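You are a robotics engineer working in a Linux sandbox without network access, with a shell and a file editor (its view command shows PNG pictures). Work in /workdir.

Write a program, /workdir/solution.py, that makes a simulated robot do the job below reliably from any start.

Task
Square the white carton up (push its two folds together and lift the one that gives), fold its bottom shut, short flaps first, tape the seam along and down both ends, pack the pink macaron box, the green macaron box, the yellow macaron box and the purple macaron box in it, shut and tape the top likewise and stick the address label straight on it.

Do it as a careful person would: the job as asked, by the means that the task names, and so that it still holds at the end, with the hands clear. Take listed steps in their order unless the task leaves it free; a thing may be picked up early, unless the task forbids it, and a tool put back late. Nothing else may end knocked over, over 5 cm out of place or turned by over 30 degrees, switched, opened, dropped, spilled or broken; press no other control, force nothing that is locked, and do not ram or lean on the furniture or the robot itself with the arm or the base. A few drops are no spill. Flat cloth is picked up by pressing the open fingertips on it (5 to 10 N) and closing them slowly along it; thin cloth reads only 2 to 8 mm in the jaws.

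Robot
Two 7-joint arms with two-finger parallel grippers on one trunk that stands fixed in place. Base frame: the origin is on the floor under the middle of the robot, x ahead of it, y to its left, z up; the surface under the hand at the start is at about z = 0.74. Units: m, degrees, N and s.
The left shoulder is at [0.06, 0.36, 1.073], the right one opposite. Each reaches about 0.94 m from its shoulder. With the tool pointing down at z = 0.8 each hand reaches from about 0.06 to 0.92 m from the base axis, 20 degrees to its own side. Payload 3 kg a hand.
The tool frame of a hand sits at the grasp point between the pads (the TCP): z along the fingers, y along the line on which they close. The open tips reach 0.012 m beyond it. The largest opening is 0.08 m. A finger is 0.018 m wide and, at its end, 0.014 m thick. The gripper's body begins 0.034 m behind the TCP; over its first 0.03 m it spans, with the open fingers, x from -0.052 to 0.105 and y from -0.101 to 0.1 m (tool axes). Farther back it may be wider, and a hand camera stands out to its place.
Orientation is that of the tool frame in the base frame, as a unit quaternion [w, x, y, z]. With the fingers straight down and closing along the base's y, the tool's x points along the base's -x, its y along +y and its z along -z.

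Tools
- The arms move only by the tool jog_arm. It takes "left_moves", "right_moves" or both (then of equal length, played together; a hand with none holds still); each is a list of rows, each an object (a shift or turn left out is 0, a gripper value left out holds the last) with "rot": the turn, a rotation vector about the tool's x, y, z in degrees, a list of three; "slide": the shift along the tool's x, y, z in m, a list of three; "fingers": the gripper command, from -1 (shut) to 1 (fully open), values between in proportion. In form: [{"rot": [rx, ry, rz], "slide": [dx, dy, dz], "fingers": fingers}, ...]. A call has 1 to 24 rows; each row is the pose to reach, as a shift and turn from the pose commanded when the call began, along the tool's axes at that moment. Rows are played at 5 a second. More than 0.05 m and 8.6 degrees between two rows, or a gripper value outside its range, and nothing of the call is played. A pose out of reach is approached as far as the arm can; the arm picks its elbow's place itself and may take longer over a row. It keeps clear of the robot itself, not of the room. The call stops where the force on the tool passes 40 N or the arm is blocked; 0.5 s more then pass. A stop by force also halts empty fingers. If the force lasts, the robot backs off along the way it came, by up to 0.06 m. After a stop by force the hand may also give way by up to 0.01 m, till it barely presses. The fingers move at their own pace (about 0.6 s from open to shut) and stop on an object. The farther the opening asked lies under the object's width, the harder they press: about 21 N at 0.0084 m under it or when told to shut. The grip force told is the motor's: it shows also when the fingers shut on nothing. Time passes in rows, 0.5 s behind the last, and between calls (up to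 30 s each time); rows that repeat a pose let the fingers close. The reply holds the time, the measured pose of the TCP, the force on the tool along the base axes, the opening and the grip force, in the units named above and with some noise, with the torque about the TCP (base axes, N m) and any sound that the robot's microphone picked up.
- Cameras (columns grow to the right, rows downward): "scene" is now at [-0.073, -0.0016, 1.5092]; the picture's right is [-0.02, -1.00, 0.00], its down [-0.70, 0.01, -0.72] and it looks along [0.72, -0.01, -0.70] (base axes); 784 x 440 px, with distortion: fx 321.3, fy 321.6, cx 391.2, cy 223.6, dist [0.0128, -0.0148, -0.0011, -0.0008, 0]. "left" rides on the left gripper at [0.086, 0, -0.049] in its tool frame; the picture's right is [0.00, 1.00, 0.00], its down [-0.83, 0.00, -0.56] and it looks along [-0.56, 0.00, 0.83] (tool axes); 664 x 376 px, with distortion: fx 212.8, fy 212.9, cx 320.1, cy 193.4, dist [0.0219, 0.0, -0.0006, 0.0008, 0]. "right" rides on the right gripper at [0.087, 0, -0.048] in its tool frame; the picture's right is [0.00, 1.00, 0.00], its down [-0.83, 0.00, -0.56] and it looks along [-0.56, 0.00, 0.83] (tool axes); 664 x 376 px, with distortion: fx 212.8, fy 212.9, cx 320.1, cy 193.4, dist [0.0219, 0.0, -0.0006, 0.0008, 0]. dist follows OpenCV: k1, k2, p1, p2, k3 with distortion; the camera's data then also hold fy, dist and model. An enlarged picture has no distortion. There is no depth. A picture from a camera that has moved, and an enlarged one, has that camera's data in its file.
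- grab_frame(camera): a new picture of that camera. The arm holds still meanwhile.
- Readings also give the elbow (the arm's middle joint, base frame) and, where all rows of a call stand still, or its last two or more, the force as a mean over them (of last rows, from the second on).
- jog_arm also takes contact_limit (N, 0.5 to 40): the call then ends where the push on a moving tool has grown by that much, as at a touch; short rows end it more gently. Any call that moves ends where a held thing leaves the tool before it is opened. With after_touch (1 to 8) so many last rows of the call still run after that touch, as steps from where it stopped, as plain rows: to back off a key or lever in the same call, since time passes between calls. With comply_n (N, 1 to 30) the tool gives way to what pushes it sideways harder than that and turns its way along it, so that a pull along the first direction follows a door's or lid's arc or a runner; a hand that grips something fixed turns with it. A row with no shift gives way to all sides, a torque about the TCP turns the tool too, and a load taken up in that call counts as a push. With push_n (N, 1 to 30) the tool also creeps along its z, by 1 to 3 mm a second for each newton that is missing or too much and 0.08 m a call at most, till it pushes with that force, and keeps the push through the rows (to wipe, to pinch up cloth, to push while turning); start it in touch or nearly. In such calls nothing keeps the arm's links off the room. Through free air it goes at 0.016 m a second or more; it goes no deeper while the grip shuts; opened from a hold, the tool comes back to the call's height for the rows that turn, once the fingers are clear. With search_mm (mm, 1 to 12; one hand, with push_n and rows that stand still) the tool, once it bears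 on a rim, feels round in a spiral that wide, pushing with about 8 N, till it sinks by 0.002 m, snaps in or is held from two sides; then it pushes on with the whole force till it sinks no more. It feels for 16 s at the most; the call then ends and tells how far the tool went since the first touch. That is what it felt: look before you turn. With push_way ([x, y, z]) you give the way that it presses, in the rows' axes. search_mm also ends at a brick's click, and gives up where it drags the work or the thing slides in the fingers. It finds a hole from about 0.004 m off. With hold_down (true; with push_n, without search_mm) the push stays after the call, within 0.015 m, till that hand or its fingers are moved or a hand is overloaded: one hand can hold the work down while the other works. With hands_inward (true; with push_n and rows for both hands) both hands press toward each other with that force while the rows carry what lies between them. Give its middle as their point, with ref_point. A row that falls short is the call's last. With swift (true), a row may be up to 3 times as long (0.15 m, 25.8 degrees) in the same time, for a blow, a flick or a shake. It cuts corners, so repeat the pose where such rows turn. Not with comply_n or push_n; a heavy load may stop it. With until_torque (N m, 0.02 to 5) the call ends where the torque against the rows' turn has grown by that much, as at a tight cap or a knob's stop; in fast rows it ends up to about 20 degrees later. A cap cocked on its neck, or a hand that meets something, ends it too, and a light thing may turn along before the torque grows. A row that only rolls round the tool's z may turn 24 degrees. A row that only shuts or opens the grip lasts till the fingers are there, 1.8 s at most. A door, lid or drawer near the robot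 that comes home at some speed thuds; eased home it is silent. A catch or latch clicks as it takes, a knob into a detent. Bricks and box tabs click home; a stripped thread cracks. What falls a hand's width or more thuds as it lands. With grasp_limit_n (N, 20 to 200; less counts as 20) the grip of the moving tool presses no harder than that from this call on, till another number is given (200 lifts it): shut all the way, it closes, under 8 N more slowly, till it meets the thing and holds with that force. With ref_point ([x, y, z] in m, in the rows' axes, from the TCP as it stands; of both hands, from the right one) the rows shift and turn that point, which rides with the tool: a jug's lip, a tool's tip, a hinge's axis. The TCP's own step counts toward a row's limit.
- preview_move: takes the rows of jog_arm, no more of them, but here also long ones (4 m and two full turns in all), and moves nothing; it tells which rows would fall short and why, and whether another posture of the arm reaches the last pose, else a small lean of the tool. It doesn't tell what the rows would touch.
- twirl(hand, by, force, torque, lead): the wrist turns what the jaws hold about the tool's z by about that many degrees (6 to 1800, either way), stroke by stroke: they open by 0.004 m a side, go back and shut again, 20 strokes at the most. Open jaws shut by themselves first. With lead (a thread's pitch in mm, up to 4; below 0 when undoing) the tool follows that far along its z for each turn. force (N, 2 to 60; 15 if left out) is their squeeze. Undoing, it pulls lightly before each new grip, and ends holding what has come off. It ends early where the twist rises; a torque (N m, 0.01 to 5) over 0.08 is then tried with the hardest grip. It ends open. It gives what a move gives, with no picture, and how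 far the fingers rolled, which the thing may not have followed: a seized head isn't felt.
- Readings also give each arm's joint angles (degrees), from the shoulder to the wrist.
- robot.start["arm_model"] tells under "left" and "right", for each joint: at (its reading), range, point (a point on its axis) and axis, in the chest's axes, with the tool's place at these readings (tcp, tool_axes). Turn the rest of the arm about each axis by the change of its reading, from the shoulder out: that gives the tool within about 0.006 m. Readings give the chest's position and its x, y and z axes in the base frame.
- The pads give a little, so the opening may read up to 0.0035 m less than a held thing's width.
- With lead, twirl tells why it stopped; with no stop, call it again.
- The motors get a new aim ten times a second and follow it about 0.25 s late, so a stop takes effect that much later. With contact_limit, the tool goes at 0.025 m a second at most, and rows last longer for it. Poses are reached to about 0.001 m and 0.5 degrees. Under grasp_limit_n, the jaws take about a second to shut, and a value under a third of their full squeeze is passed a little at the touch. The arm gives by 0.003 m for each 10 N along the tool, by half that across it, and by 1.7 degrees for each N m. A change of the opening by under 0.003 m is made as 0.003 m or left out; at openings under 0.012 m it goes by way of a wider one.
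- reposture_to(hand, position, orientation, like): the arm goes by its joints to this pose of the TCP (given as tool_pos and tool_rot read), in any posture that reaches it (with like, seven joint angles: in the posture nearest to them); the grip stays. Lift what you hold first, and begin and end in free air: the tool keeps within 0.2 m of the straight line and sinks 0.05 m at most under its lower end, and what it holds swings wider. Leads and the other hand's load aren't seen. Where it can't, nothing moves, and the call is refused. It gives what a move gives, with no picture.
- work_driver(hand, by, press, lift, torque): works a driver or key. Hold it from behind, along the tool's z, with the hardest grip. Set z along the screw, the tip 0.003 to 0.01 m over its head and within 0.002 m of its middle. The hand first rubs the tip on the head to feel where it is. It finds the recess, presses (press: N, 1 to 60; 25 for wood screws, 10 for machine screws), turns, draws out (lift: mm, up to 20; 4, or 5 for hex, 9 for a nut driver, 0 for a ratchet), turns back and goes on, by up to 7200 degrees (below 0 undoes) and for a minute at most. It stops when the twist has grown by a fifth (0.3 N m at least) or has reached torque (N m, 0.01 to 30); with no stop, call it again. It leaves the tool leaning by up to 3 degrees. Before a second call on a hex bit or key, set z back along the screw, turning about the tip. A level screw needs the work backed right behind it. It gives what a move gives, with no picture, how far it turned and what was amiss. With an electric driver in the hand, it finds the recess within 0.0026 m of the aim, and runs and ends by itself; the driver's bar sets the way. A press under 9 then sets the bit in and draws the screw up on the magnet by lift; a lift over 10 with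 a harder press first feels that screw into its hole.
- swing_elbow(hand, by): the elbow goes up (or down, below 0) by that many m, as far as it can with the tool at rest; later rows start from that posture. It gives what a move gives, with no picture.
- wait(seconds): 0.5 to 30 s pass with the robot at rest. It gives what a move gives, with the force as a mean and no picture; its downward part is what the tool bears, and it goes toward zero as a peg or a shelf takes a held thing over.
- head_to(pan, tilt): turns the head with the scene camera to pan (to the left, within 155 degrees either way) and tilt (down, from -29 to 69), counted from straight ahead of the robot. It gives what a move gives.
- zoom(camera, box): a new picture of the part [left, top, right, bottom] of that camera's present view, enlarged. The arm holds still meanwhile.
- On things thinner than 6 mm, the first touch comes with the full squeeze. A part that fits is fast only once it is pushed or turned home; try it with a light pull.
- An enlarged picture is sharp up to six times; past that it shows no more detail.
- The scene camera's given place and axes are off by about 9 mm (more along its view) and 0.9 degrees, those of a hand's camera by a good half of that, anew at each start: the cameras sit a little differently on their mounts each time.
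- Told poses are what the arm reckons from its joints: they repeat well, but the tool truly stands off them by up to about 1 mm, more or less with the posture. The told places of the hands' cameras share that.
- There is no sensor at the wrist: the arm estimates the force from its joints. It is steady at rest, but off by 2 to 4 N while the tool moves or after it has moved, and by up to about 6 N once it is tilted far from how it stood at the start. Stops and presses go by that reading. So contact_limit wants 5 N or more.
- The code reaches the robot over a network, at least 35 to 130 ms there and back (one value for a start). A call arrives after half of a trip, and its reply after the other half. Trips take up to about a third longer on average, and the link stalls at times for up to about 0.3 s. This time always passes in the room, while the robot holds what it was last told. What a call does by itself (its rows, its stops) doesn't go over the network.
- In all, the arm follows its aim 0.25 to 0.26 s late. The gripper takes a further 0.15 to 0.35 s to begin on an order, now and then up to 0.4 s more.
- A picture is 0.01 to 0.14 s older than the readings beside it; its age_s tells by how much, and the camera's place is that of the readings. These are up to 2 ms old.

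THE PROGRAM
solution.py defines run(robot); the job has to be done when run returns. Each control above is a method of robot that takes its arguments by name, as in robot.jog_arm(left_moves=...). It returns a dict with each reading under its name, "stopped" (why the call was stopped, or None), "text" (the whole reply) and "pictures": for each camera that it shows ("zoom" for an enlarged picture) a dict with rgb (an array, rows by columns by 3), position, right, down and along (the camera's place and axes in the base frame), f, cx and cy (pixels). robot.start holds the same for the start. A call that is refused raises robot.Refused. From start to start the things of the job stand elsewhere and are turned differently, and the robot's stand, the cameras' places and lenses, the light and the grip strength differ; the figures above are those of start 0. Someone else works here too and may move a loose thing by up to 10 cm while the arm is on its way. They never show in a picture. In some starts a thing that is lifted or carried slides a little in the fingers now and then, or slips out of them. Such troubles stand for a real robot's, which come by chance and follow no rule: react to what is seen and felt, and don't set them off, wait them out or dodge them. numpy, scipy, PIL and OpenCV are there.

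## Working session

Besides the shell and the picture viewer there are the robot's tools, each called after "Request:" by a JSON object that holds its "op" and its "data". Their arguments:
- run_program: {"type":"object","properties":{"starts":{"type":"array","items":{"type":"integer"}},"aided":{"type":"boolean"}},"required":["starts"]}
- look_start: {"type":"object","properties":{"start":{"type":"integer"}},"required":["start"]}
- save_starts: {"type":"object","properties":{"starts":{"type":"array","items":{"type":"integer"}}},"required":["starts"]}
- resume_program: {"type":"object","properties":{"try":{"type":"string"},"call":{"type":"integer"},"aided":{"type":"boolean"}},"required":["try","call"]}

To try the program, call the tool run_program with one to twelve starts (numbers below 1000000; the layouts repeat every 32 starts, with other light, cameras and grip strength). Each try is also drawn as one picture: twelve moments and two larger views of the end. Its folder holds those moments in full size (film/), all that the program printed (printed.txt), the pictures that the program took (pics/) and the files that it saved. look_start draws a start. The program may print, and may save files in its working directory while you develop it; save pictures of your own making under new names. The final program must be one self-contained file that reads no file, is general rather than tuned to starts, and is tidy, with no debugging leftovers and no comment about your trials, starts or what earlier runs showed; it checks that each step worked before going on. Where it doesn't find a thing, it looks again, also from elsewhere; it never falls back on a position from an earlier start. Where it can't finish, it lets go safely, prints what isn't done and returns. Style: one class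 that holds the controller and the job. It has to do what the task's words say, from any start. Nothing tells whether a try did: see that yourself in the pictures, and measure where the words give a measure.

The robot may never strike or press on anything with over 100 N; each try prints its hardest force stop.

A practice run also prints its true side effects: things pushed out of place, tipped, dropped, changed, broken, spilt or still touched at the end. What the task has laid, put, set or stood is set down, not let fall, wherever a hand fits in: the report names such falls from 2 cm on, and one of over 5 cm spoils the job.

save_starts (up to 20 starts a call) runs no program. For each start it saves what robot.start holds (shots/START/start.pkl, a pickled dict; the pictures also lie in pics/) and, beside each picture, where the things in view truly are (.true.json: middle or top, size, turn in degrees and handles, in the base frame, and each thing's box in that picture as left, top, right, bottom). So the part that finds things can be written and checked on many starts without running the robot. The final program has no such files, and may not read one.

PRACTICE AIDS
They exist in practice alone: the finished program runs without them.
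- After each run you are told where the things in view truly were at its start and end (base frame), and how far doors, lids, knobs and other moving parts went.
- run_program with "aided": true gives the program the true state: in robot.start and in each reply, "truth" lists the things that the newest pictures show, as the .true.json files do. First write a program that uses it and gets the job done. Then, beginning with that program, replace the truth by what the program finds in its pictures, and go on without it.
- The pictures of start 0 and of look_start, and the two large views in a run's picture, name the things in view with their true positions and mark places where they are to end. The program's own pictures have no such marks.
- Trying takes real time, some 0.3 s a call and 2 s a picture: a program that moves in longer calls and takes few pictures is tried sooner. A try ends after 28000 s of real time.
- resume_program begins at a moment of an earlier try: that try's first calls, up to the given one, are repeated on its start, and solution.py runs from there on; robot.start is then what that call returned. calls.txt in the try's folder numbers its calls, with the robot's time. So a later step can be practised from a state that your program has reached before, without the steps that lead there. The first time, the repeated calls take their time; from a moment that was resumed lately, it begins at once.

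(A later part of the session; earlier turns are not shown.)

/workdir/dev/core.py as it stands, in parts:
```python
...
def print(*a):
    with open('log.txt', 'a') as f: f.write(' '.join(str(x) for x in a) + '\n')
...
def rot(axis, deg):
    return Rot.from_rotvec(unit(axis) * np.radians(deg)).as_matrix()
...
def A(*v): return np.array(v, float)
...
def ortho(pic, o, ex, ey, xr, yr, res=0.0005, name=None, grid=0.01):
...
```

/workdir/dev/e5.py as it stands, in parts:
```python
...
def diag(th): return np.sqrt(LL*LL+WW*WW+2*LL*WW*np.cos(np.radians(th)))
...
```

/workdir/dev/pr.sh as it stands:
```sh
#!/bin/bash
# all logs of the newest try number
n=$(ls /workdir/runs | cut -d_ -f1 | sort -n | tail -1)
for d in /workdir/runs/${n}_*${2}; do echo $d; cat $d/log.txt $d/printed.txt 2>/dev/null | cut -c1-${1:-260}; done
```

Request:
{"op": "run_program", "data": {"starts": [12,44,76,108], "aided": true}}

```text
start 12: the program ran to its end; ended at 41 s after 24 calls; force stops 0; side effects: none; picture: runs/010_start12/film.png
truly, at the start (base frame, m): white carton middle [0.64, 0.111, 0.742], turned -92.0 degrees; pink macaron box middle [0.496, 0.338, 0.762], turned 34.0 degrees; white carton inside top [0.59, 0.113, 0.823], turned -92.0 degrees; green macaron box middle [0.671, 0.499, 0.762], turned 156.0 degrees; yellow macaron box middle [0.539, -0.418, 0.762], turned -178.0 degrees; purple macaron box middle [0.859, -0.394, 0.762], turned -66.0 degrees; address label middle [0.703, 0.334, 0.815], turned -100.0 degrees; white carton left bottom flap middle [0.549, 0.15, 0.748], turned to 0.0 degrees (shut 90.0, open 0.0); white carton front bottom flap middle [0.543, 0.115, 0.742], turned to 0.0 degrees (shut 90.0, open 0.0); red tape gun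 middle [0.608, -0.247, 0.769], turned -2.0 degrees; white carton left wall middle [0.641, 0.146, 0.748], turned to 2.0 degrees (shut 90.0, open 0.0); label feeder middle [0.729, 0.329, 0.777], turned -100.0 degrees; white carton back bottom flap middle [0.538, -0.045, 0.751], turned to 0.0 degrees (shut 90.0, open 0.0); white carton back wall middle [0.634, -0.049, 0.751], turned to 178.0 degrees (shut 90.0, open 0.0); white carton left top flap middle [0.733, 0.143, 0.748], turned to 0.0 degrees (shut 90.0, open 0.0); white carton front top flap middle [0.736, 0.107, 0.742], turned to 0.0 degrees (shut 90.0, open 0.0)
truly, at the end (base frame, m): white carton middle [0.543, 0.128, 0.742], turned -92.0 degrees; pink macaron box middle [0.496, 0.338, 0.762], turned 34.0 degrees; white carton inside top [0.493, 0.13, 0.824], turned -92.0 degrees; green macaron box middle [0.671, 0.499, 0.762], turned 156.0 degrees; yellow macaron box middle [0.539, -0.418, 0.762], turned -178.0 degrees; purple macaron box middle [0.859, -0.394, 0.762], turned -66.0 degrees; address label middle [0.703, 0.334, 0.815], turned -100.0 degrees; white carton left wall middle [0.544, 0.179, 0.792], turned to 35.3 degrees (shut 90.0, open 0.0); white carton right wall middle [0.536, -0.053, 0.788], turned to 35.3 degrees (shut 90.0, open 0.0); white carton left bottom flap middle [0.452, 0.182, 0.791], turned to 0.1 degrees (shut 90.0, open 0.0); white carton left top flap middle [0.637, 0.176, 0.791], turned to 0.1 degrees (shut 90.0, open 0.0); white carton back wall middle [0.538, -0.002, 0.838], turned to 144.7 degrees (shut 90.0, open 0.0); red tape gun middle [0.608, -0.247, 0.769], turned -2.0 degrees; white carton right bottom flap middle [0.444, -0.05, 0.788], turned to -0.0 degrees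 (shut 90.0, open 0.0); white carton right top flap middle [0.629, -0.056, 0.788], turned to 0.1 degrees (shut 90.0, open 0.0); white carton back bottom flap middle [0.442, 0.001, 0.838], turned to 0.0 degrees (shut 90.0, open 0.0)
truly, parts that move: white carton left bottom flap turns from 90 (shut) to 0 (open) degrees: 0 at the start, 0 to 0.1 on the way, 0.1 at the end; white carton front bottom flap turns from 90 (shut) to 0 (open) degrees: 0 at the start, 0 to 0.1 on the way, 0.1 at the end; white carton left wall turns from 90 (shut) to 0 (open) degrees: 2 at the start, 2 to 90.9 on the way, 35.3 at the end; white carton back bottom flap turns from 90 (shut) to 0 (open) degrees: 0 at the start, 0 to 0 on the way, 0 at the end; white carton back wall turns from 90 (shut) to 0 (open) degrees: 178 at the start, 89.1 to 178 on the way, 144.7 at the end; white carton left top flap turns from 90 (shut) to 0 (open) degrees: 0 at the start, 0 to 0.1 on the way, 0.1 at the end; white carton front top flap turns from 90 (shut) to 0 (open) degrees: 0 at the start, 0 to 0.1 on the way, 0.1 at the end; white carton back top flap turns from 90 (shut) to 0 (open) degrees: 0 at the start, 0 to 0 on the way, 0 at the end

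start 44: the program ran to its end; ended at 42 s after 26 calls; force stops 0; side effects: none; picture: runs/010_start44/film.png
truly, at the start (base frame, m): white carton middle [0.64, 0.111, 0.742], turned -92.0 degrees; pink macaron box middle [0.496, 0.338, 0.762], turned 34.0 degrees; white carton inside top [0.59, 0.113, 0.823], turned -92.0 degrees; green macaron box middle [0.671, 0.499, 0.762], turned 156.0 degrees; yellow macaron box middle [0.539, -0.418, 0.762], turned -178.0 degrees; purple macaron box middle [0.859, -0.394, 0.762], turned -66.0 degrees; address label middle [0.703, 0.334, 0.815], turned -100.0 degrees; red tape gun middle [0.608, -0.247, 0.769], turned -2.0 degrees; white carton back wall middle [0.634, -0.049, 0.751], turned to 178.0 degrees (shut 90.0, open 0.0); white carton right bottom flap middle [0.54, -0.08, 0.745], turned to -0.0 degrees (shut 90.0, open 0.0); white carton back bottom flap middle [0.538, -0.045, 0.751], turned to 0.0 degrees (shut 90.0, open 0.0); white carton back top flap middle [0.73, -0.052, 0.751], turned to 0.0 degrees (shut 90.0, open 0.0); label feeder middle [0.729, 0.329, 0.777], turned -100.0 degrees; white carton front bottom flap middle [0.543, 0.115, 0.742], turned to 0.0 degrees (shut 90.0, open 0.0); white carton left bottom flap middle [0.549, 0.15, 0.748], turned to 0.0 degrees (shut 90.0, open 0.0); white carton front top flap middle [0.736, 0.107, 0.742], turned to 0.0 degrees (shut 90.0, open 0.0)
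truly, at the end (base frame, m): white carton middle [0.543, 0.124, 0.742], turned -91.0 degrees; pink macaron box middle [0.496, 0.338, 0.762], turned 34.0 degrees; white carton inside top [0.493, 0.125, 0.824], turned -91.0 degrees; green macaron box middle [0.671, 0.499, 0.762], turned 156.0 degrees; yellow macaron box middle [0.539, -0.418, 0.762], turned -178.0 degrees; purple macaron box middle [0.859, -0.394, 0.762], turned -66.0 degrees; address label middle [0.703, 0.334, 0.815], turned -100.0 degrees; white carton left wall middle [0.544, 0.19, 0.807], turned to 51.5 degrees (shut 90.0, open 0.0); white carton left top flap middle [0.637, 0.188, 0.807], turned to 0.0 degrees (shut 90.0, open 0.0); white carton left bottom flap middle [0.452, 0.192, 0.807], turned to 0.0 degrees (shut 90.0, open 0.0); white carton right wall middle [0.539, -0.043, 0.805], turned to 51.4 degrees (shut 90.0, open 0.0); red tape gun middle [0.608, -0.247, 0.769], turned -2.0 degrees; white carton back wall middle [0.541, 0.024, 0.871], turned to 128.6 degrees (shut 90.0, open 0.0); white carton right top flap middle [0.632, -0.044, 0.805], turned to 0.1 degrees (shut 90.0, open 0.0); white carton right bottom flap middle [0.447, -0.041, 0.805], turned to 0.0 degrees (shut 90.0, open 0.0); white carton back top flap middle [0.637, 0.022, 0.871], turned to 0.0 degrees (shut 90.0, open 0.0)
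truly, parts that move: white carton back wall turns from 90 (shut) to 0 (open) degrees: 178 at the start, 69.3 to 178 on the way, 128.6 at the end; white carton right bottom flap turns from 90 (shut) to 0 (open) degrees: -0 at the start, -0 to -0 on the way, 0 at the end; white carton back bottom flap turns from 90 (shut) to 0 (open) degrees: 0 at the start, 0 to 0 on the way, 0 at the end; white carton back top flap turns from 90 (shut) to 0 (open) degrees: 0 at the start, 0 to 0 on the way, 0 at the end; white carton front bottom flap turns from 90 (shut) to 0 (open) degrees: 0 at the start, 0 to 0.1 on the way, 0.1 at the end; white carton left bottom flap turns from 90 (shut) to 0 (open) degrees: 0 at the start, 0 to 0 on the way, 0 at the end; white carton front top flap turns from 90 (shut) to 0 (open) degrees: 0 at the start, 0 to 0 on the way, -0 at the end; white carton left wall turns from 90 (shut) to 0 (open) degrees: 2 at the start, 2 to 110.7 on the way, 51.5 at the end

start 76: the program ran to its end; ended at 42 s after 28 calls; force stops 0; side effects: none; picture: runs/010_start76/film.png
truly, at the start (base frame, m): white carton middle [0.64, 0.111, 0.742], turned -92.0 degrees; pink macaron box middle [0.496, 0.338, 0.762], turned 35.0 degrees; white carton inside top [0.59, 0.113, 0.823], turned -92.0 degrees; green macaron box middle [0.671, 0.5, 0.762], turned 156.0 degrees; yellow macaron box middle [0.539, -0.418, 0.762], turned -178.0 degrees; purple macaron box middle [0.86, -0.393, 0.762], turned -66.0 degrees; address label middle [0.703, 0.334, 0.815], turned -100.0 degrees; white carton right bottom flap middle [0.54, -0.08, 0.745], turned to -0.0 degrees (shut 90.0, open 0.0); white carton back bottom flap middle [0.538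, -0.045, 0.751], turned to 0.0 degrees (shut 90.0, open 0.0); white carton back wall middle [0.634, -0.048, 0.751], turned to 178.0 degrees (shut 90.0, open 0.0); red tape gun middle [0.608, -0.247, 0.769], turned -2.0 degrees; white carton back top flap middle [0.73, -0.052, 0.751], turned to 0.0 degrees (shut 90.0, open 0.0); white carton front bottom flap middle [0.543, 0.115, 0.742], turned to 0.0 degrees (shut 90.0, open 0.0); label feeder middle [0.729, 0.329, 0.777], turned -100.0 degrees; white carton left bottom flap middle [0.549, 0.15, 0.748], turned to 0.0 degrees (shut 90.0, open 0.0); white carton left wall middle [0.641, 0.146, 0.748], turned to 2.0 degrees (shut 90.0, open 0.0)
truly, at the end (base frame, m): white carton middle [0.541, 0.121, 0.742], turned -92.0 degrees; pink macaron box middle [0.496, 0.338, 0.762], turned 35.0 degrees; white carton inside top [0.491, 0.123, 0.823], turned -92.0 degrees; green macaron box middle [0.671, 0.5, 0.762], turned 156.0 degrees; yellow macaron box middle [0.539, -0.418, 0.762], turned -178.0 degrees; purple macaron box middle [0.86, -0.393, 0.762], turned -66.0 degrees; address label middle [0.703, 0.334, 0.815], turned -100.0 degrees; white carton left wall middle [0.543, 0.186, 0.806], turned to 50.0 degrees (shut 90.0, open 0.0); white carton left top flap middle [0.635, 0.183, 0.806], turned to 0.0 degrees (shut 90.0, open 0.0); white carton left bottom flap middle [0.45, 0.189, 0.806], turned to 0.0 degrees (shut 90.0, open 0.0); white carton right wall middle [0.535, -0.047, 0.804], turned to 50.0 degrees (shut 90.0, open 0.0); white carton back wall middle [0.537, 0.019, 0.868], turned to 130.0 degrees (shut 90.0, open 0.0); white carton right bottom flap middle [0.443, -0.043, 0.804], turned to -0.0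 degrees (shut 90.0, open 0.0); white carton right top flap middle [0.628, -0.049, 0.804], turned to 0.0 degrees (shut 90.0, open 0.0); red tape gun middle [0.608, -0.247, 0.769], turned -2.0 degrees; white carton back bottom flap middle [0.441, 0.022, 0.868], turned to 0.0 degrees (shut 90.0, open 0.0)
truly, parts that move: white carton right bottom flap turns from 90 (shut) to 0 (open) degrees: -0 at the start, -0 to -0 on the way, -0 at the end; white carton back bottom flap turns from 90 (shut) to 0 (open) degrees: 0 at the start, 0 to 0 on the way, 0 at the end; white carton back wall turns from 90 (shut) to 0 (open) degrees: 178 at the start, 54.3 to 178 on the way, 130 at the end; white carton back top flap turns from 90 (shut) to 0 (open) degrees: 0 at the start, 0 to 0 on the way, 0 at the end; white carton front bottom flap turns from 90 (shut) to 0 (open) degrees: 0 at the start, 0 to 0.1 on the way, 0 at the end; white carton left bottom flap turns from 90 (shut) to 0 (open) degrees: 0 at the start, 0 to 0 on the way, 0 at the end; white carton left wall turns from 90 (shut) to 0 (open) degrees: 2 at the start, 2 to 125.7 on the way, 50 at the end; white carton left top flap turns from 90 (shut) to 0 (open) degrees: 0 at the start, 0 to 0 on the way, 0 at the end

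start 108: the program ran to its end; ended at 48 s after 27 calls; force stops 0; side effects: none; picture: runs/010_start108/film.png
truly, at the start (base frame, m): pink macaron box middle [0.496, 0.338, 0.762], turned 35.0 degrees; white carton inside top [0.59, 0.113, 0.823], turned -92.0 degrees; green macaron box middle [0.671, 0.5, 0.762], turned 156.0 degrees; yellow macaron box middle [0.539, -0.418, 0.762], turned -178.0 degrees; purple macaron box middle [0.86, -0.393, 0.762], turned -66.0 degrees; address label middle [0.703, 0.334, 0.815], turned -100.0 degrees; white carton left bottom flap middle [0.549, 0.15, 0.748], turned to 0.0 degrees (shut 90.0, open 0.0); white carton front bottom flap middle [0.543, 0.115, 0.742], turned to 0.0 degrees (shut 90.0, open 0.0); white carton left wall middle [0.641, 0.146, 0.748], turned to 2.0 degrees (shut 90.0, open 0.0); red tape gun middle [0.608, -0.247, 0.769], turned -2.0 degrees; label feeder middle [0.729, 0.329, 0.777], turned -100.0 degrees; white carton back wall middle [0.634, -0.048, 0.751], turned to 178.0 degrees (shut 90.0, open 0.0); white carton back top flap middle [0.73, -0.052, 0.751], turned to 0.0 degrees (shut 90.0, open 0.0); white carton left top flap middle [0.733, 0.143, 0.748], turned to 0.0 degrees (shut 90.0, open 0.0); white carton front top flap middle [0.736, 0.108, 0.742], turned to 0.0 degrees (shut 90.0, open 0.0); white carton right bottom flap middle [0.54, -0.08, 0.745], turned to -0.0 degrees (shut 90.0, open 0.0)
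truly, at the end (base frame, m): white carton middle [0.545, 0.121, 0.742], turned -92.0 degrees; pink macaron box middle [0.496, 0.338, 0.762], turned 35.0 degrees; white carton inside top [0.496, 0.123, 0.824], turned -92.0 degrees; green macaron box middle [0.671, 0.5, 0.762], turned 156.0 degrees; yellow macaron box middle [0.539, -0.418, 0.762], turned -178.0 degrees; purple macaron box middle [0.86, -0.393, 0.762], turned -66.0 degrees; address label middle [0.703, 0.334, 0.815], turned -100.0 degrees; white carton left wall middle [0.548, 0.197, 0.813], turned to 59.1 degrees (shut 90.0, open 0.0); white carton left bottom flap middle [0.456, 0.2, 0.813], turned to 0.1 degrees (shut 90.0, open 0.0); white carton left top flap middle [0.641, 0.193, 0.813], turned to 0.1 degrees (shut 90.0, open 0.0); white carton right wall middle [0.539, -0.036, 0.811], turned to 59.1 degrees (shut 90.0, open 0.0); white carton right bottom flap middle [0.447, -0.033, 0.811], turned to 0.0 degrees (shut 90.0, open 0.0); red tape gun middle [0.608, -0.247, 0.769], turned -2.0 degrees; white carton right top flap middle [0.632, -0.04, 0.811], turned to 0.1 degrees (shut 90.0, open 0.0); white carton back wall middle [0.542, 0.039, 0.883], turned to 120.9 degrees (shut 90.0, open 0.0); white carton back bottom flap middle [0.446, 0.043, 0.883], turned to 0.1 degrees (shut 90.0, open 0.0)
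truly, parts that move: white carton left bottom flap turns from 90 (shut) to 0 (open) degrees: 0 at the start, 0 to 0.1 on the way, 0.1 at the end; white carton front bottom flap turns from 90 (shut) to 0 (open) degrees: 0 at the start, 0 to 0.1 on the way, -0 at the end; white carton left wall turns from 90 (shut) to 0 (open) degrees: 2 at the start, 2 to 111.5 on the way, 59.1 at the end; white carton back wall turns from 90 (shut) to 0 (open) degrees: 178 at the start, 68.5 to 178 on the way, 120.9 at the end; white carton back top flap turns from 90 (shut) to 0 (open) degrees: 0 at the start, 0 to 0.1 on the way, 0.1 at the end; white carton left top flap turns from 90 (shut) to 0 (open) degrees: 0 at the start, 0 to 0.1 on the way, 0.1 at the end; white carton front top flap turns from 90 (shut) to 0 (open) degrees: 0 at the start, 0 to 0.1 on the way, -0 at the end; white carton right bottom flap turns from 90 (shut) to 0 (open) degrees: -0 at the start, -0 to -0 on the way, 0 at the end
```

```bash
cd /workdir/dev; ./pr.sh | sed -E 's/ (bbf|btf|fbf|ftf|lbf|ltf|rbf|rtf)=-?0\.[0-9]//g; s/in\[[^]]*\]//; s/o0\.0[0-9]*//g; s/p\[[^]]*\]//g' | awk '/^    /{printf "%s\n",$0;next}{printf "%s ",$0}'
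```

```text
/workdir/runs/010_start108 /workdir/runs/010_start108 ['.link', 'solution.py', 'printed.txt', 'pics'] f 366.9 var 3     bw=178.0  lw=2.0
 #5 t=7/15 L  F[ 2.2 -0.7  0.7]  R  F[-0.5 -0.6 -1.2]  taken down #6 t=10/17 L  F[ 0.9 -1.3  1.2]  R  F[-0.4  0.   0.7]   push #7 t=11/21 L  F[ 2.9 18.9  4.6]  R  F[ -2.6 -21.4   2.7]       bw=178.0  lw=2.0
arc4 #8 t=13/26 L  F[ 2.6 19.5  1.1]  R  F[ -2.6 -21.5   2.7]       bw=172.3  lw=7.7
arc10 #9 t=15/32 L  F[ 2.  15.8  4.3]  R  F[ -2.  -20.7   2.2]       bw=162.0  lw=18.0
arc16 #10 t=18/37 L  F[ 0.2 11.9  4.7]  R  F[ -1.9 -15.    1.7]       bw=151.8  lw=28.2
air45 #11 t=20/44 L  F[ 1.3  3.7 -0.5]  R  F[-1.9 -3.4 -2. ]       bw=136.3  lw=43.7
air60 #12 t=21/47 L  F[2.7 3.4 1.6]  R  F[-1.9 -3.6 -0.6]       bw=121.2  lw=58.8
air75 #13 t=22/49 L  F[2.2 1.8 0.4]  R  F[-0.9 -2.8 -0.7]       bw=105.0  lw=75.0
air90 #14 t=24/51 L  F[3.6 1.5 1.2]  R  F[-0.5 -0.9 -1.4]       bw=89.0  lw=91.0
air100 #15 t=24/53 L  F[3.  0.2 2.5]  R  F[-0.2 -1.1 -0.5]       bw=79.0  lw=101.0
air110 #16 t=25/55 L  F[1.8 1.2 1.4]  R  F[-2.  -1.3 -0.9]       bw=68.6  lw=111.4
 #17 t=34/69 L  F[1.9 1.1 1.3]  R  F[-2.4 -0.8 -0.7]       bw=68.9  lw=111.1
low #19 t=36/75 L  F[ 2.  -0.1  0.9]  R  F[ 0.   0.4 -0.6]       C[0.543, 0.076, 0.817] yaw-92 tilt40 bw=68.5  lw=111.5 rw=111.5
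back100 #20 t=37/77 L  F[1.8 1.2 1.9]  R  F[-0.9  0.   0.9]       C[0.544, 0.086, 0.812] yaw-92 tilt37 bw=79.0  lw=101.0 rw=101.0
back92 #21 t=38/79 L  F[ 1.5 -1.3  0.6]  R  F[-1.8  0.1  0.7]       C[0.544, 0.093, 0.807] yaw-92 tilt35 bw=87.0  lw=93.0 rw=93.0
back84 #22 t=39/81 L  F[ 0.5 -0.6  2.4]  R  F[-1.9  0.6  1.1]       C[0.544, 0.099, 0.803] yaw-92 tilt32 bw=94.8  lw=85.2 rw=85.2
back76 #23 t=40/83 L  F[1.8 0.2 2.5]  R  F[-1.8  0.9  1.3]       C[0.545, 0.119, 0.742] yaw-92 tilt0 bw=120.9  lw=59.1 rw=59.1
back68 #24 t=41/85 L  F[ 0.4 -3.1  0.6]  R  F[-1.1  1.1  0.2]       C[0.545, 0.121, 0.742] yaw-92 tilt0 bw=120.9  lw=59.1 rw=59.1
    C[0.545, 0.121, 0.742] yaw-92 tilt0 bw=120.9  lw=59.1 rw=59.1
    C[0.545, 0.121, 0.742] yaw-92 tilt0 bw=120.9  lw=59.1 rw=59.1
/workdir/runs/010_start12 /workdir/runs/010_start12 ['.link', 'solution.py', 'printed.txt', 'pics'] f 311.5 var 0     C[0.542, 0.131, 0.742] yaw-92 tilt0 bw=178.0  lw=2.0
 #5 t=8/15 L  F[-0.8 -1.8 -0.2]  R  F[ 0.2  0.8 -2.1]  taken down #6 t=10/18 L  F[-2.  -0.6  0.5]  R  F[0.8 2.  1.9]   push #7 t=12/21 L  F[-2.2 20.1  4.2]  R  F[ -3.  -21.5   7. ]       C[0.543, 0.131, 0.742] yaw-92 tilt0 bw=178.0  lw=2.0
arc4 #8 t=14/27 L  F[ 0.4 19.7  0.4]  R  F[ -3.2 -21.4   5. ]       C[0.543, 0.131, 0.753] yaw-92 tilt6 bw=172.5  lw=7.5
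arc10 #9 t=17/34 L  F[ 1.4 16.6  3.7]  R  F[ -2.1 -20.2   3.8]       C[0.543, 0.128, 0.774] yaw-92 tilt16 bw=162.1  lw=17.9
arc16 #10 t=19/39 L  F[-1.1 11.4  3.1]  R  F[  0.1 -15.9   3.2]       C[0.542, 0.124, 0.793] yaw-92 tilt26 bw=151.8  lw=28.2
air45 #11 t=22/46 L  F[-0.6  2.2 -2.1]  R  F[-0.2 -2.3 -0.5]       C[0.542, 0.122, 0.891] yaw-92 tilt16 bw=136.7  lw=43.3
air60 #12 t=23/49 L  F[-0.4  2.4 -1.6]  R  F[ 1.3 -3.8 -0.5]       C[0.542, 0.116, 0.88] yaw-92 tilt22 bw=121.0  lw=59.0
air75 #13 t=24/51 L  F[-1.3  2.5 -0.9]  R  F[ 1.5 -3.5  0.4]       C[0.542, 0.107, 0.869] yaw-92 tilt28 bw=105.1  lw=74.9
air90 #14 t=25/53 L  F[-0.9  2.6 -0.9]  R  F[ 0.5 -2.7 -0.3]       C[0.541, 0.095, 0.86] yaw-92 tilt34 bw=89.4  lw=90.6
low #16 t=28/59 L  F[-1.3  0.3  0. ]  R  F[ 1.4 -0.7  0.4]       C[0.541, 0.096, 0.808] yaw-92 tilt34 bw=89.1  lw=90.9 rw=90.9
back80 #17 t=29/61 L  F[-1.9 -0.5  0.1]  R  F[ 1.   1.1 -0.3]       C[0.542, 0.103, 0.801] yaw-92 tilt30 bw=99.4  lw=80.6 rw=80.6
back72 #18 t=30/63 L  F[-1.8 -0.8 -0.1]  R  F[1.6 1.6 0.7]       C[0.542, 0.109, 0.796] yaw-91 tilt28 bw=107.6  lw=72.4 rw=72.4
back64 #19 t=31/65 L  F[-1.3  0.8  0.8]  R  F[0.  0.9 0.1]       C[0.542, 0.114, 0.79] yaw-92 tilt25 bw=115.8  lw=64.2 rw=64.2
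back56 #20 t=32/68 L  F[-1.8 -0.5 -0.7]  R  F[0.  0.6 1.8]       C[0.542, 0.118, 0.784] yaw-92 tilt22 bw=123.9  lw=56.1 rw=56.1
back48 #21 t=33/70 L  F[-1.8 -0.5  0.2]  R  F[ 1.7 -1.2  0.8]       C[0.542, 0.121, 0.778] yaw-92 tilt18 bw=132.0  lw=48.0 rw=48.0
    C[0.543, 0.128, 0.742] yaw-92 tilt0 bw=144.7  lw=35.3
    C[0.543, 0.128, 0.742] yaw-92 tilt0 bw=144.7  lw=35.3
/workdir/runs/010_start44 /workdir/runs/010_start44 ['.link', 'solution.py', 'printed.txt', 'pics'] f 305.3 var 1     C[0.544, 0.131, 0.742] yaw-91 tilt0 bw=178.0  lw=2.0
 #5 t=8/16 L  F[-0.5 -0.3 -1.2]  R  F[ 0.6 -2.3  1.9]  taken down #6 t=11/18 L  F[-1.1 -0.5 -0.6]  R  F[-0.4 -1.6  1.5]   push #7 t=12/22 L  F[ 0.2 18.   3.4]  R  F[  0.  -20.8   5.4]       C[0.544, 0.13, 0.742] yaw-91 tilt0 bw=178.0  lw=2.0
arc4 #8 t=14/27 L  F[ 0.  17.7 -0.3]  R  F[ -0.9 -21.1   3.8]       C[0.544, 0.13, 0.753] yaw-91 tilt6 bw=172.7  lw=7.3
arc10 #9 t=17/34 L  F[ 0.4 14.8  2.1]  R  F[ -0.1 -20.2   3.1]       C[0.544, 0.127, 0.773] yaw-91 tilt16 bw=162.5  lw=17.5
arc16 #10 t=19/38 L  F[-1.4 10.   2. ]  R  F[ -0.5 -13.6   3.7]       C[0.544, 0.124, 0.792] yaw-91 tilt26 bw=152.3  lw=27.7
air45 #11 t=22/45 L  F[-0.5  1.5 -0.7]  R  F[ 0.2 -3.2 -0.5]       C[0.544, 0.123, 0.891] yaw-91 tilt16 bw=137.6  lw=42.4
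air60 #12 t=23/48 L  F[-0.3  1.1 -1. ]  R  F[-0.6 -4.2  0.4]       C[0.543, 0.116, 0.88] yaw-91 tilt22 bw=122.1  lw=57.9
air75 #13 t=24/50 L  F[-1.   1.4 -1.4]  R  F[ 1.4 -3.7 -0.5]       C[0.543, 0.107, 0.869] yaw-92 tilt28 bw=105.3  lw=74.7
air90 #14 t=25/52 L  F[-0.8  1.  -1.2]  R  F[ 0.1 -2.9 -0.9]       C[0.542, 0.096, 0.86] yaw-91 tilt34 bw=89.9  lw=90.1
air100 #15 t=26/54 L  F[-0.4  0.3 -0.8]  R  F[ 0.  -2.9  0.9]       C[0.543, 0.088, 0.855] yaw-91 tilt37 bw=79.5  lw=100.5
air110 #16 t=27/56 L  F[-0.5  0.9  0.1]  R  F[ 1.2 -2.4  0.6]       C[0.543, 0.077, 0.852] yaw-92 tilt40 bw=69.3  lw=110.7
low #18 t=29/61 L  F[-0.4  0.1  0.4]  R  F[ 1.3 -2.1  1. ]       C[0.542, 0.078, 0.817] yaw-91 tilt40 bw=69.3  lw=110.7 rw=110.7
back100 #19 t=30/64 L  F[-1.2 -0.4 -1.6]  R  F[ 0.  -0.7 -0.1]       C[0.542, 0.087, 0.812] yaw-91 tilt37 bw=79.4  lw=100.6 rw=100.6
back92 #20 t=32/66 L  F[-0.3 -0.2  0.1]  R  F[ 0.9 -2.2  1.8]       C[0.543, 0.095, 0.809] yaw-91 tilt35 bw=87.6  lw=92.4 rw=92.4
back84 #21 t=32/68 L  F[-0.3 -0.5  0. ]  R  F[ 0.1 -2.   0.6]       C[0.542, 0.1, 0.802] yaw-91 tilt32 bw=95.4  lw=84.6 rw=84.6
back76 #22 t=34/71 L  F[-0.3  0.7  0.3]  R  F[ 1.  -1.6  1.1]       C[0.543, 0.106, 0.797] yaw-91 tilt29 bw=103.6  lw=76.4 rw=76.4
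back68 #23 t=34/73 L  F[ 0.5 -0.8  0.1]  R  F[ 0.2 -0.1  1.3]       C[0.543, 0.124, 0.744] yaw-91 tilt1 bw=127.2  lw=52.8 rw=52.8
    C[0.543, 0.124, 0.742] yaw-91 tilt0 bw=128.6  lw=51.5
    C[0.543, 0.124, 0.742] yaw-91 tilt0 bw=128.6  lw=51.5
/workdir/runs/010_start76 /workdir/runs/010_start76 ['.link', 'solution.py', 'printed.txt', 'pics'] f 343.6 var 2     C[0.542, 0.131, 0.742] yaw-92 tilt0 bw=178.0  lw=2.0
 #5 t=8/15 L  F[ 0.9  3.5 -1. ]  R  F[1.1 0.1 0.1]  taken down #6 t=10/18 L  F[-0.1  2.3 -1. ]  R  F[0.8 0.9 1.5]   push #7 t=12/21 L  F[ 1.1 20.4  1.4]  R  F[ -3.  -19.9   6.3]       C[0.542, 0.13, 0.742] yaw-92 tilt0 bw=178.0  lw=2.0
arc4 #8 t=14/25 L  F[ 0.9 20.2  0. ]  R  F[ -3.1 -20.    5.9]       C[0.542, 0.13, 0.754] yaw-92 tilt6 bw=172.2  lw=7.8
arc10 #9 t=16/32 L  F[-0.9 16.   2.1]  R  F[ -2.9 -19.1   6.2]       C[0.542, 0.127, 0.773] yaw-92 tilt16 bw=162.1  lw=17.9
arc16 #10 t=18/36 L  F[1.6 8.6 1.8]  R  F[ -2.9 -11.8   6.3]       C[0.542, 0.123, 0.793] yaw-92 tilt26 bw=151.8  lw=28.2
air45 #11 t=21/42 L  F[ 1.2  4.  -0.4]  R  F[ 0.6 -1.4 -1.7]       C[0.541, 0.123, 0.892] yaw-92 tilt16 bw=138.3  lw=41.7
air60 #12 t=22/45 L  F[2.4 5.6 0. ]  R  F[ 0.3 -2.9 -1.6]       C[0.541, 0.117, 0.88] yaw-92 tilt22 bw=122.4  lw=57.6
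air75 #13 t=23/47 L  F[ 1.   3.3 -1.5]  R  F[ 0.2 -1.  -0.6]       C[0.54, 0.107, 0.869] yaw-92 tilt28 bw=105.8  lw=74.2
air90 #14 t=24/50 L  F[0.3 3.4 0. ]  R  F[-0.6 -0.9  0.1]       C[0.54, 0.096, 0.86] yaw-92 tilt34 bw=90.1  lw=89.9
air100 #15 t=25/52 L  F[ 1.9  2.8 -0.5]  R  F[-0.7 -2.5  0.1]       C[0.54, 0.088, 0.856] yaw-93 tilt37 bw=79.7  lw=100.3
air110 #16 t=26/54 L  F[1.7 3.9 0.8]  R  F[ 0.  -1.2 -1.2]       C[0.54, 0.079, 0.852] yaw-92 tilt40 bw=69.8  lw=110.2
air118 #17 t=27/56 L  F[0.8 2.6 1.7]  R  F[ 0.2 -0.7 -0.5]       C[0.539, 0.07, 0.849] yaw-92 tilt42 bw=61.4  lw=118.6
air125 #18 t=28/59 L  F[1.1 0.8 2.7]  R  F[ 0.3 -1.2 -0.9]       C[0.539, 0.063, 0.845] yaw-92 tilt44 bw=54.3  lw=125.7
low #20 t=30/63 L  F[0.2 4.9 4.3]  R  F[ 0.6 -0.8  3.3]       C[0.539, 0.064, 0.821] yaw-92 tilt44 bw=55.2  lw=124.8 rw=124.8
back115 #21 t=31/65 L  F[2.2 5.1 0.9]  R  F[ 1.2 -1.3  2.9]       C[0.54, 0.071, 0.816] yaw-92 tilt41 bw=64.4  lw=115.6 rw=115.6
back107 #22 t=32/68 L  F[1.8 3.7 0.6]  R  F[-0.5 -3.5 10.9]       C[0.541, 0.078, 0.807] yaw-92 tilt35 bw=74.6  lw=105.4 rw=105.4
back99 #23 t=33/70 L  F[2.2 5.2 2.3]  R  F[ 1.2 -4.8  8.7]       C[0.542, 0.101, 0.782] yaw-92 tilt20 bw=96.9  lw=83.1 rw=83.1
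back91 #24 t=34/72 L  F[0.  0.3 3.7]  R  F[0.7 0.4 0.6]       C[0.541, 0.119, 0.742] yaw-92 tilt0 bw=124.7  lw=55.3 rw=55.3
back83 #25 t=35/75 L  F[1.3 1.5 2.3]  R  F[-1.4  1.2  2.3]       C[0.541, 0.121, 0.742] yaw-92 tilt0 bw=130.0  lw=50.0 rw=50.0
    C[0.541, 0.121, 0.742] yaw-92 tilt0 bw=130.0  lw=50.0 rw=50.0
    C[0.541, 0.121, 0.742] yaw-92 tilt0 bw=130.0  lw=50.0 rw=50.0
```

```bash
cd /workdir/dev
cat > lay.py <<'EOF'
import pickle,json,numpy as np,cv2
exec(open('core.py').read()); import builtins; print=builtins.print
tiles=[]
for s in range(16):
    st=pickle.load(open(f'../shots/{s}/start.pkl','rb')); T={}
    for c in ('scene','left','right'):
        d=json.load(open(f'../shots/{s}/pics/000_{c}.true.json')); k=[k for k in d if isinstance(d[k],list)][0]
        T.update({x['name']:x for x in d[k]})
    im=ortho(st['pictures']['scene'],A(0,0,.745),-Y,-X,(-.7,.65),(-1.05,-.3),res=.0035,grid=.1)
    tiles.append(im)
    i=T['white carton inside']; a=rot(Z,i['yaw'])@X; c=np.array(i['top'])+np.cross(Z,a)*.05+a*.08
    f=lambda n:'%.2f %.2f %4.0f'%(*T[n]['centre'][:2],T[n]['yaw']) if n in T else '-'
    print(s,'flat %.2f %.2f %.0f'%(c[0],c[1],i['yaw']),'| gun',f('red tape gun'),'| lab',f('address label'),'| P',f('pink macaron box'),'G',f('green macaron box'),'Y',f('yellow macaron box'),'V',f('purple macaron box'),'| leaf',f('leaflet'))
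Image.fromarray(np.vstack([np.hstack(tiles[i*4:i*4+4]) for i in range(4)])).save('../pics/m.png')
EOF
python3 lay.py
```

```text
0 flat 0.64 0.04 -71 | gun 0.68 -0.24   -3 | lab 0.80 0.37 -111 | P 0.62 0.31 -176 G 0.60 0.46  -57 Y 0.69 -0.49  -63 V 0.85 -0.44  114 | leaf -
1 flat 0.60 0.12 -86 | gun 0.66 -0.20    2 | lab 0.76 0.40  -90 | P 0.57 0.36    1 G 0.52 0.53  130 Y 0.72 -0.42   26 V 0.74 -0.33   -1 | leaf -
2 flat 0.61 0.06 -77 | gun 0.67 -0.26    0 | lab 0.71 0.38 -105 | P 0.53 0.32  -11 G 0.50 0.46  -13 Y 0.53 -0.46  -39 V 0.66 -0.46  112 | leaf -
3 flat 0.70 0.05 -90 | gun 0.71 -0.25    2 | lab 0.81 0.35  -90 | P 0.62 0.31    1 G 0.65 0.41 -164 Y 0.64 -0.42  -48 V 0.78 -0.43   90 | leaf -
4 flat 0.62 0.05 -90 | gun 0.75 -0.20   -3 | lab 0.75 0.39  -67 | P 0.57 0.34    4 G 0.59 0.52  108 Y 0.56 -0.39   76 V 0.75 -0.42  172 | leaf -
5 flat 0.69 0.05 -109 | gun 0.75 -0.26    8 | lab 0.76 0.37  -79 | P 0.58 0.31    1 G 0.60 0.48  156 Y 0.62 -0.47 -146 V 0.87 -0.40    9 | leaf -
6 flat 0.65 0.05 -90 | gun 0.66 -0.25    2 | lab 0.76 0.35  -90 | P 0.62 0.29   -8 G 0.59 0.49   92 Y 0.62 -0.40   77 V 0.81 -0.45 -116 | leaf -
7 flat 0.63 -0.03 -70 | gun 0.65 -0.29   -5 | lab 0.79 0.33 -111 | P 0.58 0.24   14 G 0.66 0.39 -125 Y 0.55 -0.47  -67 V 0.72 -0.55  176 | leaf -
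8 flat 0.71 -0.08 -86 | gun 0.64 -0.33  -15 | lab 0.84 0.25  -94 | P 0.54 0.39  100 G 0.74 0.28   70 Y 0.61 -0.59 -164 V 0.68 -0.47    0 | leaf -
9 flat 0.66 -0.04 -100 | gun 0.61 -0.31   11 | lab 0.77 0.27  -73 | P 0.52 0.24    9 G 0.60 0.38  -49 Y 0.72 -0.57  -70 V 0.50 -0.48   -2 | leaf -
10 flat 0.65 0.10 -90 | gun 0.66 -0.20    2 | lab 0.76 0.40  -90 | P 0.64 0.38  -63 G 0.57 0.52  -15 Y 0.59 -0.40   63 V 0.85 -0.03  -86 | leaf -
11 flat 0.65 -0.05 -90 | gun 0.66 -0.35    2 | lab 0.76 0.25  -90 | P 0.57 0.21    1 G 0.63 0.32   36 Y 0.59 -0.57 -168 V 0.78 -0.51 -175 | leaf -
12 flat 0.64 0.03 -92 | gun 0.61 -0.25   -2 | lab 0.70 0.33 -100 | P 0.50 0.34   34 G 0.67 0.50  156 Y 0.54 -0.42 -178 V 0.86 -0.39  -66 | leaf -
13 flat 0.70 0.05 -90 | gun 0.71 -0.25    2 | lab 0.81 0.35  -90 | P 0.80 0.46   -3 G 0.66 0.35 -176 Y 0.83 -0.44  -38 V 0.73 -0.41   88 | leaf -
14 flat 0.64 -0.03 -91 | gun 0.61 -0.30    2 | lab 0.70 0.30  -90 | P 0.45 0.33 -114 G 0.58 0.42 -112 Y 0.48 -0.49  -44 V 0.75 -0.43    8 | leaf -
15 flat 0.58 0.07 -94 | gun 0.68 -0.23    7 | lab 0.74 0.39  -97 | P 0.60 0.34   -8 G 0.59 0.49  -20 Y 0.61 -0.41  -44 V 0.84 -0.43 -150 | leaf -
```

View /workdir/pics/m.png

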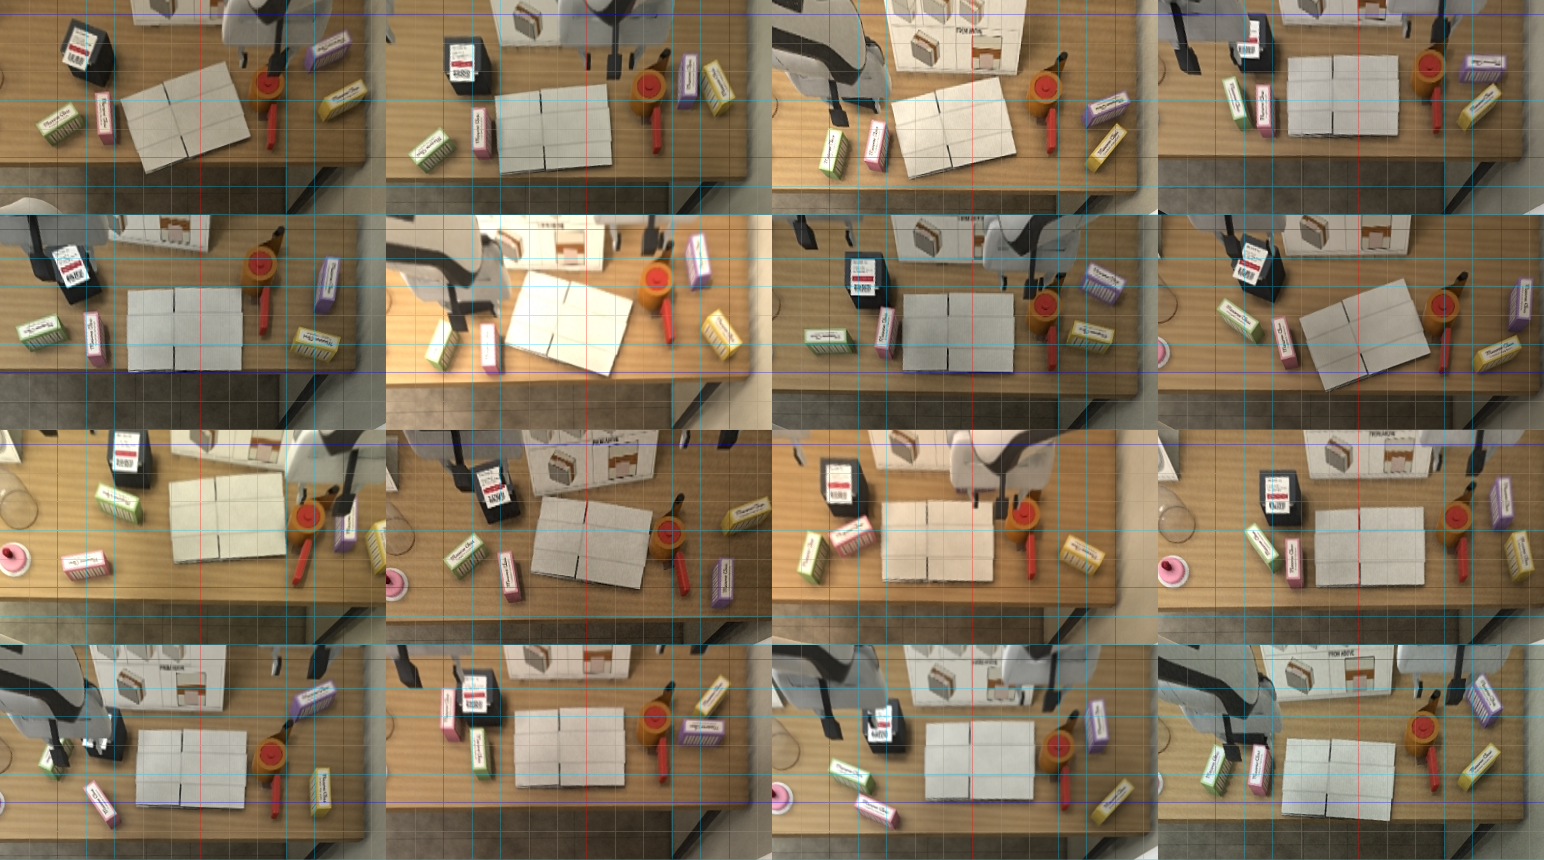

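```bash
cd /workdir/dev; ls ../runs/003_start12/pics; cat > ld.py <<'EOF'
import json,pickle,glob,sys
exec(open('/workdir/dev/core.py').read()); import builtins; print=builtins.print
def load(f):
    p=json.load(open(f[:-4]+'.json')); p={k:(np.array(v) if isinstance(v,list) else v) for k,v in p.items()}
    p['rgb']=np.array(Image.open(f).convert('RGB')); return p
EOF
python3 - <<'EOF'
exec(open('ld.py').read())
fs=sorted(glob.glob('../runs/003_start12/pics/00[1-5]*.png')); print(fs)
u=rot(Z,-2)@X; v=np.cross(Z,u); ims=[]
for f,z in ((fs[0],.784),(fs[3],.794),(fs[4],.794),(fs[3],.741)):
    ims.append(ortho(load(f),A(.608,-.247,z),u,-v,(-.17,.17),(-.085,.085),res=.00044))
Image.fromarray(np.vstack([np.hstack(ims[:2]),np.hstack(ims[2:])])).save('../pics/m.png')
EOF
```

```text
000_left.json
000_left.png
000_right.json
000_right.png
000_scene.json
000_scene.png
003_zoom.json
003_zoom.png
004_right.json
004_right.png
007_zoom.json
007_zoom.png
011_zoom.json
011_zoom.png
017_zoom.json
017_zoom.png
021_zoom.json
021_zoom.png
023_zoom.json
023_zoom.png
027_zoom.json
027_zoom.png
028_zoom.json
028_zoom.png
029_zoom.json
029_zoom.png
030_zoom.json
030_zoom.png
['../runs/003_start12/pics/003_zoom.png', '../runs/003_start12/pics/004_right.png']Traceback (most recent call last):
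  File "<stdin>", line 4, in <module>
IndexError: list index out of range
```

View /workdir/pics/m.png

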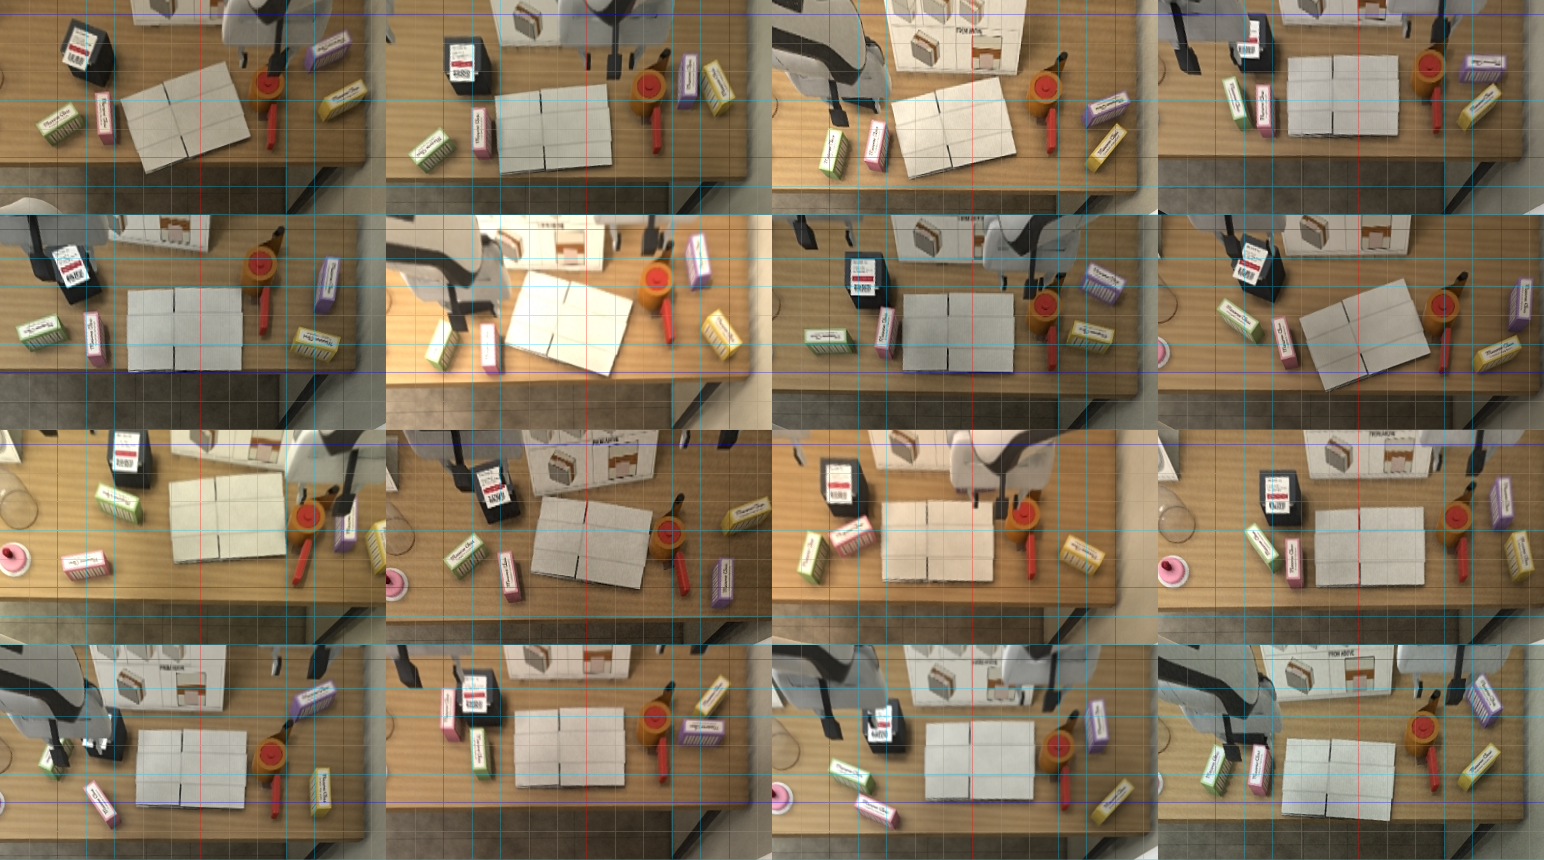

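```bash
cd /workdir/dev; python3 - <<'EOF'
exec(open('ld.py').read())
d='../runs/003_start12/pics/'
u=rot(Z,-2)@X; v=np.cross(Z,u); ims=[]
for f,z in (('003_zoom',.784),('011_zoom',.794),('017_zoom',.794),('011_zoom',.741)):
    ims.append(ortho(load(d+f+'.png'),A(.608,-.247,z),u,-v,(-.17,.17),(-.085,.085),res=.00044))
Image.fromarray(np.vstack([np.hstack(ims[:2]),np.hstack(ims[2:])])).save('../pics/m.png')
EOF
```

```text
(no output)
```

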